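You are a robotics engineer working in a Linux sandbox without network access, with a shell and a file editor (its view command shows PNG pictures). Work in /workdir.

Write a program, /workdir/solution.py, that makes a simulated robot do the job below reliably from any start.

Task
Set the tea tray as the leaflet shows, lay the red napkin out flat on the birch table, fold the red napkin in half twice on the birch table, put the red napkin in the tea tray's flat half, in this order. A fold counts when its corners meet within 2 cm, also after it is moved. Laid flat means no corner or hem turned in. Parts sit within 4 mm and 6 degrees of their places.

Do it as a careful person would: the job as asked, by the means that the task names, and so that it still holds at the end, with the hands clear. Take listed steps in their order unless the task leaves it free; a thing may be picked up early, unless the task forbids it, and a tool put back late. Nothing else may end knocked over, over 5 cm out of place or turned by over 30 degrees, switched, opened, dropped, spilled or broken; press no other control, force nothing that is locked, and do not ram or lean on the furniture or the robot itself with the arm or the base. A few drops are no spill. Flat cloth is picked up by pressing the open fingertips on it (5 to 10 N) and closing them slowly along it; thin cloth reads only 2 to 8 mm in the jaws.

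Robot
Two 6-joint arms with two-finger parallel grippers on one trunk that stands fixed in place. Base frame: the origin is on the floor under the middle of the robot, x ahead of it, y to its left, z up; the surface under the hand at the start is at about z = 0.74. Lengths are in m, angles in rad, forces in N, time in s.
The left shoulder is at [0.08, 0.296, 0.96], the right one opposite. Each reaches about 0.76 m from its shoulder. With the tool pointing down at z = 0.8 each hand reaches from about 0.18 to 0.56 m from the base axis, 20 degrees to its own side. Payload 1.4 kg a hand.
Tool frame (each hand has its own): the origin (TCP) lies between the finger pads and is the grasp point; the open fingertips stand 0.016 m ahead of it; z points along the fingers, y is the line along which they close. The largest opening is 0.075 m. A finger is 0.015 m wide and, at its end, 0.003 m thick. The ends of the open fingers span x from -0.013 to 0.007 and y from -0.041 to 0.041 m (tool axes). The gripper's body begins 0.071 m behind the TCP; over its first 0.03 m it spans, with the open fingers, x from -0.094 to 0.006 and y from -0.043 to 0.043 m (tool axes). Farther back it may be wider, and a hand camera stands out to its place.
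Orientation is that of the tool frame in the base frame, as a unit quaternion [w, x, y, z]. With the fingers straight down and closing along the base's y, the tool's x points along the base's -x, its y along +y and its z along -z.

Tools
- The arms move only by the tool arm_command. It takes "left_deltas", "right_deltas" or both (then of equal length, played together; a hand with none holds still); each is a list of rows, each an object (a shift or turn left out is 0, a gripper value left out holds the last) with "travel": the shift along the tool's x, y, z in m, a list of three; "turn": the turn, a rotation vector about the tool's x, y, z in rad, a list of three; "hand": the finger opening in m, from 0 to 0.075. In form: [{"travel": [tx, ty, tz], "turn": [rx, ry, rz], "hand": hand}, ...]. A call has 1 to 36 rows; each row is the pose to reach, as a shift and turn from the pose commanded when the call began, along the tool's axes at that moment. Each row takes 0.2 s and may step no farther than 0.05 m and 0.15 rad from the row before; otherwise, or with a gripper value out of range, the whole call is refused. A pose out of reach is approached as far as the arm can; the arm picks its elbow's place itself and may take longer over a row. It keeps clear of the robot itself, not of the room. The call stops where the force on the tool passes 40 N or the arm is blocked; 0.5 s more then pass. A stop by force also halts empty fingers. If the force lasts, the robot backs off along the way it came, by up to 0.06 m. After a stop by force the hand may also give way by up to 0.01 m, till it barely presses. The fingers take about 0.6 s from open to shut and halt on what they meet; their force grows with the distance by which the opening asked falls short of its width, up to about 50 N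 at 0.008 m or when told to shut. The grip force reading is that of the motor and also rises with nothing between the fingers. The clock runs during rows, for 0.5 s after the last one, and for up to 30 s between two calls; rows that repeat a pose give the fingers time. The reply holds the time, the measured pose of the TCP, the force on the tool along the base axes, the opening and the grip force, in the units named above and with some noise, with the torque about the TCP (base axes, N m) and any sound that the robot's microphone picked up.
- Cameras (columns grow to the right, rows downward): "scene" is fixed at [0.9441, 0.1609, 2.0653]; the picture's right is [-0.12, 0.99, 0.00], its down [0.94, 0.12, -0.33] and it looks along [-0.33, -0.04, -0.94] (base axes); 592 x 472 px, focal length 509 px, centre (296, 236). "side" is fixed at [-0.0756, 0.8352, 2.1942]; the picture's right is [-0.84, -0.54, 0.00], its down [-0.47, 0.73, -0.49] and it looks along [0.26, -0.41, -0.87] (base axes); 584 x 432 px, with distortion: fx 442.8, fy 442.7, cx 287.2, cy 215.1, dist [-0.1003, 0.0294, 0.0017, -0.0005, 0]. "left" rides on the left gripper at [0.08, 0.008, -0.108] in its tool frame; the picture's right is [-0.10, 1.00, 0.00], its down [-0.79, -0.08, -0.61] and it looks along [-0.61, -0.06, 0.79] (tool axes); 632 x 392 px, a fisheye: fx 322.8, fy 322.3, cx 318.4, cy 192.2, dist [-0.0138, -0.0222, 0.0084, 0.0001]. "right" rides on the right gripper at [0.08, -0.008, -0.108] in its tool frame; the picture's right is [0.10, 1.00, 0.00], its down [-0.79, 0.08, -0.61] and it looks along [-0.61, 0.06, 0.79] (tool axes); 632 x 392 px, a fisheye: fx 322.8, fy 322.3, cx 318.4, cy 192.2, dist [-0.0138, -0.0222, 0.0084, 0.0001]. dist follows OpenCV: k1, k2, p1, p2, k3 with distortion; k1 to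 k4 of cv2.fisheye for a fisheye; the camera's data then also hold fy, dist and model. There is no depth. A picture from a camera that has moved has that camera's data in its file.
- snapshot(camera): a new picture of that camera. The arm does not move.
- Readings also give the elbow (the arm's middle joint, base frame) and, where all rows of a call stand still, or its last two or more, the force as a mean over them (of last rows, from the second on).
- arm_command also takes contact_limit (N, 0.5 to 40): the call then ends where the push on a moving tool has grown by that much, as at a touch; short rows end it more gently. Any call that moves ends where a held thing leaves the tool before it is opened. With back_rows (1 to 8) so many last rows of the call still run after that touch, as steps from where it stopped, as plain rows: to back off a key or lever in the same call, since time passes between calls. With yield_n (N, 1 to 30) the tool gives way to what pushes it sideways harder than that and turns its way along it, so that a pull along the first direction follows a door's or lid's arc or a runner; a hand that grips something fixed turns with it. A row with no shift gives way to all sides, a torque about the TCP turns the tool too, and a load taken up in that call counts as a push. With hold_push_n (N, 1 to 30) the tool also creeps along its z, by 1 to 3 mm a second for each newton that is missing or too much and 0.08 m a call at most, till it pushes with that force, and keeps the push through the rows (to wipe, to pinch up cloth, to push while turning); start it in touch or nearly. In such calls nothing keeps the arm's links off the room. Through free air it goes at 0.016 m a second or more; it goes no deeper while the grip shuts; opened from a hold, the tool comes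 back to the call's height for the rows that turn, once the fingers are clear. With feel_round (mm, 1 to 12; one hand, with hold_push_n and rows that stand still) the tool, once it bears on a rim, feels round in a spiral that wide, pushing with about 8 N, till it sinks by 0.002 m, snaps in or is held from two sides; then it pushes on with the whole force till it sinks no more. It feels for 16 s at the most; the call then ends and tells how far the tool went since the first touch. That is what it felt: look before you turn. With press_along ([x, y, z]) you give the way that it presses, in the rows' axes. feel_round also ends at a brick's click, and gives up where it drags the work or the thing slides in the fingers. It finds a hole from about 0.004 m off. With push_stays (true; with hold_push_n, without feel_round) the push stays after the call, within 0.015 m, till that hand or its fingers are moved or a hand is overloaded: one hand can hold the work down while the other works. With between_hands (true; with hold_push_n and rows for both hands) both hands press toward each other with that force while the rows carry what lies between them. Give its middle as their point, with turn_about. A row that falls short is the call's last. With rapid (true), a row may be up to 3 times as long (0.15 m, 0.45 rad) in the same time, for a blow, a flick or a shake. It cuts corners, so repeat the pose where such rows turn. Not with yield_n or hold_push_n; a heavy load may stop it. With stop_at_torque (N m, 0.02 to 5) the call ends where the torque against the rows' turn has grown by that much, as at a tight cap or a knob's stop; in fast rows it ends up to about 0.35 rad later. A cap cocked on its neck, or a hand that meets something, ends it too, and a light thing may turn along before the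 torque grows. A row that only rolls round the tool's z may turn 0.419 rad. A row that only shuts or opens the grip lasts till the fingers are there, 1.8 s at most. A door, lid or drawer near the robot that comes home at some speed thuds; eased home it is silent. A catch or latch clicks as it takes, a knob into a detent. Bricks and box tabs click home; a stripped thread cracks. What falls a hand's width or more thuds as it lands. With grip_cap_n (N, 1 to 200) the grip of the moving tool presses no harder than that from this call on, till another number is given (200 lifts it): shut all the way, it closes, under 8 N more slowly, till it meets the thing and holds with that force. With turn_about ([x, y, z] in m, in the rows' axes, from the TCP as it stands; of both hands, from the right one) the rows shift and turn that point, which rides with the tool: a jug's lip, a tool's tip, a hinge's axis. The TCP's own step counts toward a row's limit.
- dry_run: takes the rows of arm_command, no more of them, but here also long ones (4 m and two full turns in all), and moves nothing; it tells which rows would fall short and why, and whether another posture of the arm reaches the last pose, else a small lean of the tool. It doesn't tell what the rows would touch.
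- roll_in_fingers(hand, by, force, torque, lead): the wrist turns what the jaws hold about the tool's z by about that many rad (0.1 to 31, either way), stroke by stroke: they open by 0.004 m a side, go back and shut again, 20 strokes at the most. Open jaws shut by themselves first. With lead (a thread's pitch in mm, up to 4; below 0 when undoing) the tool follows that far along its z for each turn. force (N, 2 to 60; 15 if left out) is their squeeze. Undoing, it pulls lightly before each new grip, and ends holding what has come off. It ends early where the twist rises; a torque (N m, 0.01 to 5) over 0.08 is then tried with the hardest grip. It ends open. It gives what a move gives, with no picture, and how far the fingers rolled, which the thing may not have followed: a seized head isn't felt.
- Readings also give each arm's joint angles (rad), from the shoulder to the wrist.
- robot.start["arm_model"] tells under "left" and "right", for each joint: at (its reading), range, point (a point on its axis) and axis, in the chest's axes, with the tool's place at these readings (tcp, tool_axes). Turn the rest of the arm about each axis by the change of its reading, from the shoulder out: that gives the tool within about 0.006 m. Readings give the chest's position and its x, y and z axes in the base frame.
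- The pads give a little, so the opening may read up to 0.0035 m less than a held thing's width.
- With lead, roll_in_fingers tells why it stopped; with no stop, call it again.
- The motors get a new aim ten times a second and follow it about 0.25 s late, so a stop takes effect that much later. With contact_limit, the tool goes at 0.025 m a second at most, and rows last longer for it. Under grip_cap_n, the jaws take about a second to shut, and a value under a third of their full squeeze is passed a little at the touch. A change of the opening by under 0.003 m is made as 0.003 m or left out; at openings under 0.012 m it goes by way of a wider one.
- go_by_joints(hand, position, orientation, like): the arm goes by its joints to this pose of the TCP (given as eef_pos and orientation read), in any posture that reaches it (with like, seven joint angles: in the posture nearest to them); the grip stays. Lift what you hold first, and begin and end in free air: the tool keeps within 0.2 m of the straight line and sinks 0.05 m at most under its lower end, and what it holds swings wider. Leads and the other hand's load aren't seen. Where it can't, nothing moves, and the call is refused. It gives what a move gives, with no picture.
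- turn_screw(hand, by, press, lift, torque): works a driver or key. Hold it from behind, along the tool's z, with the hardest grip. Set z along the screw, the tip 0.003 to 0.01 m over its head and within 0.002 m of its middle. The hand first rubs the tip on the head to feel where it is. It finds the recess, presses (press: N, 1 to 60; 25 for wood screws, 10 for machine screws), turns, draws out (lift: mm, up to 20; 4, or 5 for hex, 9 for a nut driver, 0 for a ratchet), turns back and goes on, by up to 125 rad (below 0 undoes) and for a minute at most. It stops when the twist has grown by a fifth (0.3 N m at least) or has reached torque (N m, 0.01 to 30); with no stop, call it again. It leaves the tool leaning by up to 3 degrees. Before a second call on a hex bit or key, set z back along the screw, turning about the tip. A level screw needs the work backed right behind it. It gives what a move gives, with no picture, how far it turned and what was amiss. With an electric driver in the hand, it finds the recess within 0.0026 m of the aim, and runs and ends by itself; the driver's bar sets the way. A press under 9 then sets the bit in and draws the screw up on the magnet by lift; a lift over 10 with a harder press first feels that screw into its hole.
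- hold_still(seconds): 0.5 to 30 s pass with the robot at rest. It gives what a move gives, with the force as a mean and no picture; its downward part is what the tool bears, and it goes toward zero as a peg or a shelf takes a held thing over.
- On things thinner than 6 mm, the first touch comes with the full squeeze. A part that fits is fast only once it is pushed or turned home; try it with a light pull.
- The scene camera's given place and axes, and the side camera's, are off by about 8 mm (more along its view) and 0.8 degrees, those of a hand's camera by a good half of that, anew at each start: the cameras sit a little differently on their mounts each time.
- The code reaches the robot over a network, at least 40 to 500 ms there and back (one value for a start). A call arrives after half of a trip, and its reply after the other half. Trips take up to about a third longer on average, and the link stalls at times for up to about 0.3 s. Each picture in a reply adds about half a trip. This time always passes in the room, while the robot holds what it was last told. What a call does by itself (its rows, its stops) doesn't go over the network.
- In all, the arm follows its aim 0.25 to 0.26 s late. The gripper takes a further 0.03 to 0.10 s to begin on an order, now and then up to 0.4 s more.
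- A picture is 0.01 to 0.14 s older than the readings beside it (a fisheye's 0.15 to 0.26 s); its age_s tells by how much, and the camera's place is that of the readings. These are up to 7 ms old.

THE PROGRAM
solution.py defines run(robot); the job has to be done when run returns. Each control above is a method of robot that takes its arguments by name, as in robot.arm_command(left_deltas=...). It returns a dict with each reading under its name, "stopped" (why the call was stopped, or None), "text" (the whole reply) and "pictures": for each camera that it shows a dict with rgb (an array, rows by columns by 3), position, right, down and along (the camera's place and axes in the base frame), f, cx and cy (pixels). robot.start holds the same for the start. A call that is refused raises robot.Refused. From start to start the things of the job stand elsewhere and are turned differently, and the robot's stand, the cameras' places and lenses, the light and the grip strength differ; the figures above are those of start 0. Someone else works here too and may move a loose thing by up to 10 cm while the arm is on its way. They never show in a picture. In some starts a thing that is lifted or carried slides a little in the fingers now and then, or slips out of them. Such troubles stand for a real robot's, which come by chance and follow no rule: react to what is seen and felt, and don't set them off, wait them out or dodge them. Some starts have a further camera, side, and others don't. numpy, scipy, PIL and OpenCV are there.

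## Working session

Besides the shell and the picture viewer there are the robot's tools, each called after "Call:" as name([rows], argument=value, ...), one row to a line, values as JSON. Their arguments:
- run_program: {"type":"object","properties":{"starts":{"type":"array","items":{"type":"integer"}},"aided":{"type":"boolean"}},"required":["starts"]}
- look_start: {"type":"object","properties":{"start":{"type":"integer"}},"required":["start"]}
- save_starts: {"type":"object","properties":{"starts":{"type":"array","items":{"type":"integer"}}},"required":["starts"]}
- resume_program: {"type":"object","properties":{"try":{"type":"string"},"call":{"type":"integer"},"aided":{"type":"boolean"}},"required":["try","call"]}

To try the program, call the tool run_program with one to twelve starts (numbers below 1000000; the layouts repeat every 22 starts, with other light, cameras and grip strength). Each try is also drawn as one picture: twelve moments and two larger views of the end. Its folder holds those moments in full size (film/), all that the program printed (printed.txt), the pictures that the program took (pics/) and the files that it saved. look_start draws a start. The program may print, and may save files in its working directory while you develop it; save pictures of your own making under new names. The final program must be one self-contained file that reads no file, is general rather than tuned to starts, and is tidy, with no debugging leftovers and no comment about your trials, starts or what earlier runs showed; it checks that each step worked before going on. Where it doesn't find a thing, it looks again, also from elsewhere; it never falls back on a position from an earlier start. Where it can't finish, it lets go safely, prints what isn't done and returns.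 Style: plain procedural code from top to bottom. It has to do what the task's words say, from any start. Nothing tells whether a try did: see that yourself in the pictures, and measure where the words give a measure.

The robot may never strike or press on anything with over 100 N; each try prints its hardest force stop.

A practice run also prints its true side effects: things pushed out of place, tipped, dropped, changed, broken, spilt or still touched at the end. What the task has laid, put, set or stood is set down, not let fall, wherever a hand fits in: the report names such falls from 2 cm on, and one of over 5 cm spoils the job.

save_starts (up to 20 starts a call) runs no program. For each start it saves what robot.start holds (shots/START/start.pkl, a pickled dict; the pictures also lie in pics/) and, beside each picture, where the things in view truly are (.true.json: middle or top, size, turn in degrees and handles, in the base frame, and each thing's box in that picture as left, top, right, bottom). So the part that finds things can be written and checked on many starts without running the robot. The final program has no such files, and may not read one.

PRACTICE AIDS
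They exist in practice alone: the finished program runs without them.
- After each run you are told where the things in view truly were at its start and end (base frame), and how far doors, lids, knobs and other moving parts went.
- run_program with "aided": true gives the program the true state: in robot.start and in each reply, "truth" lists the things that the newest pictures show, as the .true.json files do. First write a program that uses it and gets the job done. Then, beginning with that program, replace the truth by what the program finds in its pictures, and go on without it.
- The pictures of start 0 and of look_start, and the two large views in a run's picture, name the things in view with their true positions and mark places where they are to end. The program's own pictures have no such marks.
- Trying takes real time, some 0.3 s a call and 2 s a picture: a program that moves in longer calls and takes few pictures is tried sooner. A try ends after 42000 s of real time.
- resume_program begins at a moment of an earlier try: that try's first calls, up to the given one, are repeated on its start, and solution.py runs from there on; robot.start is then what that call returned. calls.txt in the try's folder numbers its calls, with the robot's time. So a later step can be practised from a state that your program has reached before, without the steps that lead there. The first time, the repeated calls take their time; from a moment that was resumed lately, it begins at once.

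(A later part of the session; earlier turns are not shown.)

View /workdir/v/a.png

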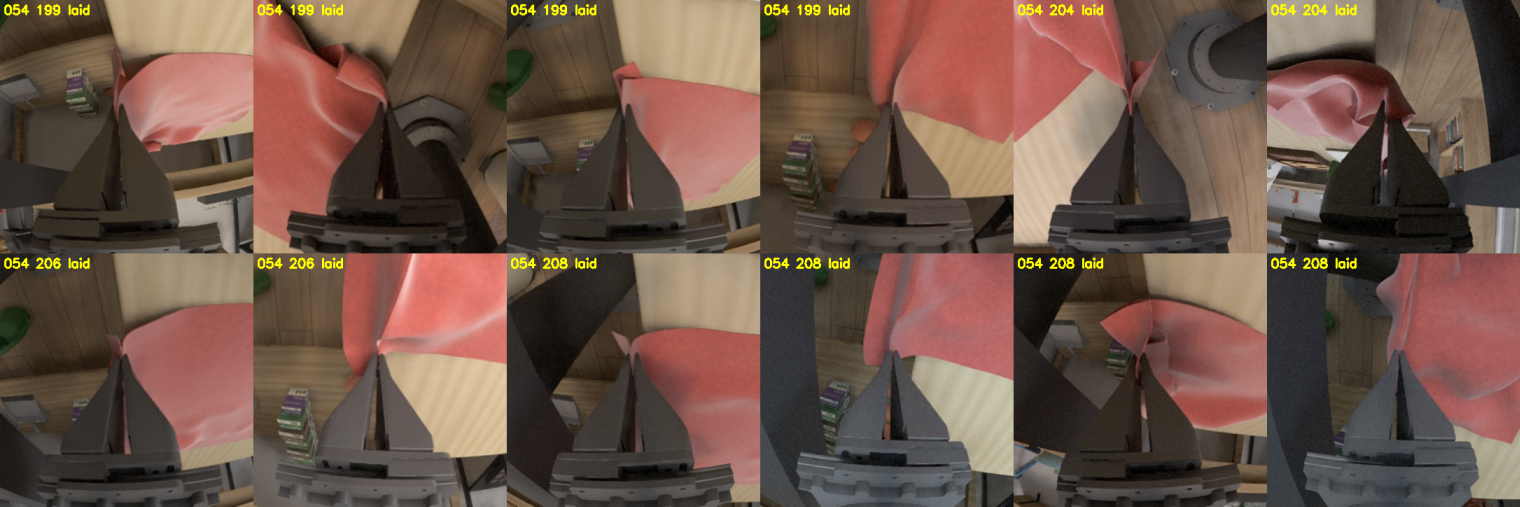

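```bash
cd /workdir && ls && wc -l src/*.py
```

```text
ba.py
ba2.py
ba3.py
ba4.py
ba5.py
build.py
cams.pkl
cl.py
corr.pkl
cs.py
dv.py
exp
fing.py
flats.pkl
ims.pkl
kin.py
lib.py
lib_old.py
o1.txt
o2.txt
old_d_parts.py
old_e_cloth.py
pics
pl.py
ps.py
runs
shots
solution.py
src
src_bak5
src_bak6
src_bak7
src_bak8
src_bak9
src_dev.py
start0
t1.py
t10.py
t11.py
t12.py
t13.py
t14.py
t15.py
t16.py
t17.py
t18.py
t19.py
t2.py
t20.py
t21.py
t22.py
t23.py
t24.py
t25.py
t26.py
t27.py
t28.py
t29.py
t3.py
t30.py
t31.py
t32.py
t33.py
t34.py
t35.py
t36.py
t37.py
t38.py
t39.py
t4.py
t40.py
t41.py
t42.py
t43.py
t44.py
t45.py
t46.py
t47.py
t48.py
t49.py
t5.py
t50.py
t51.py
t52.py
t53.py
t54.py
t55.py
t56.py
t57.py
t6.py
t7.py
t8.py
t9.py
tl.py
v
vis.py
   281 src/a_base.py
   272 src/b_vision.py
   246 src/c_room.py
   590 src/d_parts.py
   134 src/e_cloth.py
   369 src/f_hands.py
   216 src/g_lay.py
   122 src/h_fold.py
  2230 total
```

```bash
cd /workdir && cat src/a_base.py
```

```text
"""Set the tea tray, lay the napkin flat, fold it twice and put it in the tray.

Poses are 4 x 4 matrices in the base frame; lengths are in metres and angles in radians.
The dict `w` holds all that the program knows about the robot and the room.
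"""
import cv2
import numpy as np
from scipy.optimize import least_squares
from scipy.spatial.distance import cdist
from scipy.spatial.transform import Rotation

HANDS = ("left", "right")
JOINTS = [0, 1, 3, 4, 5, 6]            # the readings list a seventh joint, which is rigid
TABLE_Z = 0.74
OPEN = 0.075
TIP = 0.016                            # the fingertips stand this far ahead of the TCP
UP = np.array([0.0, 0.0, 1.0])
DEG = np.pi / 180


# ---------------------------------------------------------------- geometry

def unit(v):
    v = np.asarray(v, float)
    return v / np.maximum(np.linalg.norm(v, axis=-1, keepdims=True), 1e-12)


def rot(v):
    """Rotation matrix of a rotation vector."""
    x, y, z = v
    angle = np.sqrt(x * x + y * y + z * z) + 1e-12
    k = np.array([[0, -z, y], [z, 0, -x], [-y, x, 0]]) / angle
    return np.eye(3) + np.sin(angle) * k + (1 - np.cos(angle)) * k @ k


def rotvec(matrix):
    return Rotation.from_matrix(matrix).as_rotvec()


def pose(position=(0, 0, 0), turn=np.eye(3)):
    matrix = np.eye(4)
    matrix[:3, :3], matrix[:3, 3] = turn, position
    return matrix


def small_motion(x):
    return pose(x[:3], rot(x[3:6]))


def on_table(place):
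    """Pose of a thing that lies on the table at (x, y, yaw)."""
    return pose((place[0], place[1], TABLE_Z), rot((0, 0, place[2])))


def inverse(matrix):
    return pose(-matrix[:3, :3].T @ matrix[:3, 3], matrix[:3, :3].T)


def apply(matrix, points):
    return np.asarray(points, float) @ matrix[:3, :3].T + matrix[:3, 3]


def shifted(matrix, by):
    return pose(matrix[:3, 3] + by, matrix[:3, :3])


def tool(azimuth, lean):
    """Tool axes: level fingers that point down, leaned by `lean` toward `azimuth`."""
    return rot((0, 0, azimuth)) @ rot((0, -lean, 0)) @ np.diag([-1.0, 1.0, -1.0])


def between(a, b, share):
    turn = rot(share * rotvec(b[:3, :3] @ a[:3, :3].T))
    return pose(a[:3, 3] + share * (b[:3, 3] - a[:3, 3]), turn @ a[:3, :3])


def apart(a, b):
    """Distance and angle between two poses."""
    return np.linalg.norm(a[:3, 3] - b[:3, 3]), np.linalg.norm(rotvec(a[:3, :3] @ b[:3, :3].T))


# ---------------------------------------------------------------- the arms' kinematics

def forward(arm, q):
    """Tool pose and the joints' places for joint angles q."""
    turn, shift, places = np.eye(3), np.zeros(3), []
    for point, axis, angle in zip(arm["points"], arm["axes"], q - arm["at"]):
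        places.append(turn @ point + shift)
        step = rot(turn @ axis * angle)
        turn, shift = step @ turn, step @ (shift - places[-1]) + places[-1]
    return pose(shift, turn) @ arm["tool"], np.array(places)


def make_arm(start, hand):
    """Link lengths and joint directions, from the model that the robot gives of itself."""
    model, chest = start["arm_model"][hand], np.array(start["chest position"])
    arm = {"points": np.array(model["point"])[JOINTS] + chest, "axes": unit(np.array(model["axis"])[JOINTS]),
           "at": np.array(model["at"])[JOINTS], "range": np.array(model["range"])[JOINTS],
           "tool": pose(model["tcp"] + chest, Rotation.from_matrix(np.transpose(model["tool_axes"])).as_matrix())}
    square = np.array([0, 0, np.pi / 2, 0, np.pi / 2, 0])
    tip, places = forward(arm, square)
    axes = [rotvec(forward(arm, square + step)[0][:3, :3] @ tip[:3, :3].T) for step in np.eye(6)]
    wrist = np.array([places[4, 0], places[0, 1], places[5, 2]])
    fore = places[3] - places[2]
    arm.update(base=places[0], shoulder=places[1] - places[0], upper=places[2, 2] - places[1, 2],
               fore=np.hypot(fore[0], fore[2]), crank=np.arctan2(fore[2], fore[0]), link=wrist[0] - places[3, 0],
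               wrist=apply(inverse(tip), wrist), signs=np.sign([axes[0][2], axes[4][2], axes[5][0]]))
    return arm


def solve_joints(arm, target):
    """Joint angles for a tool pose, or for each of many. Out of reach, the elbow's bend comes out below zero."""
    wrist = np.moveaxis(target[..., :3, :3] @ arm["wrist"] + target[..., :3, 3] - arm["base"], -1, 0)
    swing = np.arctan2(wrist[1], wrist[0])
    x, y, z = np.moveaxis(target[..., :3, 1:3], (-2, -1), (0, 1))
    x, y = np.cos(swing) * x + np.sin(swing) * y, np.cos(swing) * y - np.sin(swing) * x
    pitch, yaw = np.arctan2(-z[1], x[1]), np.arcsin(np.clip(y[1], -1, 1))
    roll = np.arctan2(np.sin(pitch) * x[0] + np.cos(pitch) * z[0],
                      np.cos(yaw) * y[0] - np.sin(yaw) * (np.cos(pitch) * x[0] - np.sin(pitch) * z[0]))
    out = np.hypot(wrist[0], wrist[1]) - arm["shoulder"][0] - arm["link"] * np.cos(pitch)
    high = wrist[2] - arm["shoulder"][2] + arm["link"] * np.sin(pitch)
    cosine = (out ** 2 + high ** 2 - arm["upper"] ** 2 - arm["fore"] ** 2) / (2 * arm["upper"] * arm["fore"])
    bend = np.arccos(np.clip(cosine, -1, 1))
    lift = np.arctan2(out, high) - np.arctan2(arm["fore"] * np.sin(bend), arm["upper"] + arm["fore"] * np.cos(bend))
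    elbow = bend + arm["crank"]
    return np.stack([arm["signs"][0] * swing, lift, elbow - np.maximum(cosine - 1, 0), pitch - lift - elbow + np.pi / 2,
                     np.pi / 2 + arm["signs"][1] * yaw, arm["signs"][2] * roll], -1)


# Per arm: joint offsets (6), sag of the three lifting joints (3), the base's seat (6), the camera's seat (6).
ARM_SIGMA = np.r_[[0.05] * 6, [0.04] * 3, [0.006] * 3, [0.012] * 3, 0.0035, 0.0035, 0.006, [0.006] * 3]


def base_seat(arm, errors):
    return pose(arm["base"]) @ small_motion(errors[9:15]) @ pose(-arm["base"])


def correction(arm, errors, q):
    """The motion that takes the tool from where it is read to where it is."""
    read, places = forward(arm, q)
    levers = np.linalg.norm(apply(read, (-0.04, 0, -0.15))[:2] - places[1:4, :2], axis=1) - (0.3, 0.3, 0.06)
    offsets = errors[:6] + np.r_[0, errors[6:9] * levers * 3, 0, 0]
    return base_seat(arm, errors) @ forward(arm, q + offsets)[0] @ inverse(read)


def best_correction(w, hand, q):
    """The same, with what the hand's last picture added."""
    return w["local"][hand] @ correction(w["arms"][hand], w["errors"][hand], q)


def as_read(w, hand, target):
    """The pose that the arm will read when its tool truly is at `target`."""
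    read = target
    for _ in range(3):
        read = inverse(best_correction(w, hand, solve_joints(w["arms"][hand], read))) @ target
    return read


def joint_room(w, hand, target):
    """How far the arm is from being stretched out and its joints from their ends (below 0: out of reach)."""
    arm, errors = w["arms"][hand], w["errors"][hand]
    q = solve_joints(arm, inverse(base_seat(arm, errors)) @ target)
    bend = q[..., 2] - arm["crank"] - max(errors[2], 0)
    ends = np.minimum(q - errors[:6] - arm["range"][:, 0], arm["range"][:, 1] - q + errors[:6]).min(-1)
    return np.minimum(ends, 0.98 - np.cos(np.maximum(bend, 0)) + np.minimum(bend, 0))


def joints_now(w, hand):
    return np.array(w["reading"][hand + "_joint angles"])[JOINTS]


def read_pose(w, hand):
    s, x, y, z = w["reading"][hand + "_orientation"]
    return pose(w["reading"][hand + "_eef_pos"], Rotation.from_quat([x, y, z, s]).as_matrix())


def hand_pose(w, hand):
    return best_correction(w, hand, joints_now(w, hand)) @ read_pose(w, hand)


def opening(w, hand):
    return w["reading"][hand + "_width"]


# ---------------------------------------------------------------- moving

def play(w, paths, grips=None, **options):
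    """Run rows of tool poses, one list per hand; `grips` holds an opening, or one per row. True if all ran."""
    count = max(len(path) for path in paths.values())
    for first in range(0, count, 36):
        rows = {}
        for hand, path in paths.items():
            rows[hand + "_deltas"] = []
            origin = inverse(w["commanded"][hand])
            for index in range(first, min(first + 36, count)):
                w["commanded"][hand] = as_read(w, hand, path[min(index, len(path) - 1)])
                step = origin @ w["commanded"][hand]
                row = {"travel": step[:3, 3].tolist(), "turn": rotvec(step[:3, :3]).tolist()}
                if grips and hand in grips:
                    row["hand"] = float(np.clip(np.broadcast_to(grips[hand], count)[index], 0, OPEN))
                rows[hand + "_deltas"].append(row)
        w["reading"] = w["robot"].arm_command(**rows, **options)
        cut_short = bool(w["reading"]["stopped"]) or "out of reach" in w["reading"]["text"]
        if cut_short or "hold_push_n" in options:
            for hand in paths:
                w["commanded"][hand] = read_pose(w, hand)
        if cut_short:
            return False
    return True


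def aim(w, hand):
    """Where the tool has been told to be."""
    commanded = w["commanded"][hand]
    return best_correction(w, hand, solve_joints(w["arms"][hand], commanded)) @ commanded


def rows_along(routes, speed):
    """Rows that lead each hand through its list of poses, in step, with a soft start and end."""
    legs = [max(max(apart(a, b)[0] / speed, apart(a, b)[1] / min(0.6, 5 * speed)) for a, b in pairs) + 1e-6
            for pairs in zip(*[zip(route, route[1:]) for route in routes.values()])]
    marks = np.r_[0, np.cumsum(legs)]
    count = int(np.ceil(marks[-1] / 0.2))
    pace = np.r_[0.5, np.ones(count - 1), 0.5] if count > 1 else np.ones(1)
    steps = np.interp(np.cumsum(pace) / pace.sum() * marks[-1], marks, np.arange(len(marks)))
    legs = np.minimum(steps.astype(int), len(legs) - 1)
    return {hand: [between(route[leg], route[leg + 1], step - leg) for step, leg in zip(steps, legs)]
            for hand, route in routes.items()}


def move_hands(w, routes, speed=0.2, grips=None, rest=0, **options):
    """Move one or both hands through their lists of poses."""
    paths = rows_along({hand: [aim(w, hand)] + list(route) for hand, route in routes.items()}, speed)
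    return play(w, {hand: path + path[-1:] * rest for hand, path in paths.items()}, grips, **options)


def move(w, hand, *route, speed=0.2, grip=None, rest=0, **options):
    return move_hands(w, {hand: route}, speed, None if grip is None else {hand: grip}, rest, **options)


def come_to_rest(w):
    """Wait till the soft joints have stopped creeping."""
    for _ in range(5):
        before = [read_pose(w, hand) for hand in HANDS]
        w["reading"] = w["robot"].hold_still(seconds=0.5)
        if max(apart(a, read_pose(w, hand))[0] for a, hand in zip(before, HANDS)) < 0.0003:
            break


def sink_to(w, hand, target, **options):
    """Go down to a pose and rest there. Friction leaves the joints off their aim, by the same amount after each
    such descent, so from here on the reading is taken for the aim."""
    done = move(w, hand, target, speed=0.04, **options)
    come_to_rest(w)
    w["commanded"][hand] = read_pose(w, hand)
    print("    sunk", np.round((hand_pose(w, hand)[:3, 3] - target[:3, 3]) * 1000, 1))  #DBG
    return done


def come_down(w, hand, target, grip=None):
    """Reach a pose in free air from above, with every joint coming from the same side as the last time."""
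    aside = 0.008 * unit(np.cross(UP, target[:3, 3] - w["arms"][hand]["base"]))
    move(w, hand, shifted(target, 0.012 * UP + aside), shifted(target, 0.012 * UP), speed=0.06, grip=grip)
    return sink_to(w, hand, target)


def set_grip(w, hand, width, rows=2, **options):
    return play(w, {hand: [aim(w, hand)] * rows}, {hand: width}, **options)


def make_world(robot):
    w = {"robot": robot, "reading": robot.start, "arms": {hand: make_arm(robot.start, hand) for hand in HANDS},
         "errors": {hand: np.zeros(len(ARM_SIGMA)) for hand in HANDS},
         "local": {hand: np.eye(4) for hand in HANDS}, "parts": {}, "set": [], "held": {},
         "chance": np.random.default_rng(0),
         "fixed": [name for name in robot.start["pictures"] if name not in HANDS]}
    w["errors"].update({name: np.zeros(6) for name in w["fixed"]})
    w["commanded"] = {hand: read_pose(w, hand) for hand in HANDS}
    w["mounts"] = {hand: inverse(read_pose(w, hand)) @ stated_pose(robot.start["pictures"][hand]) for hand in HANDS}
    return w
```

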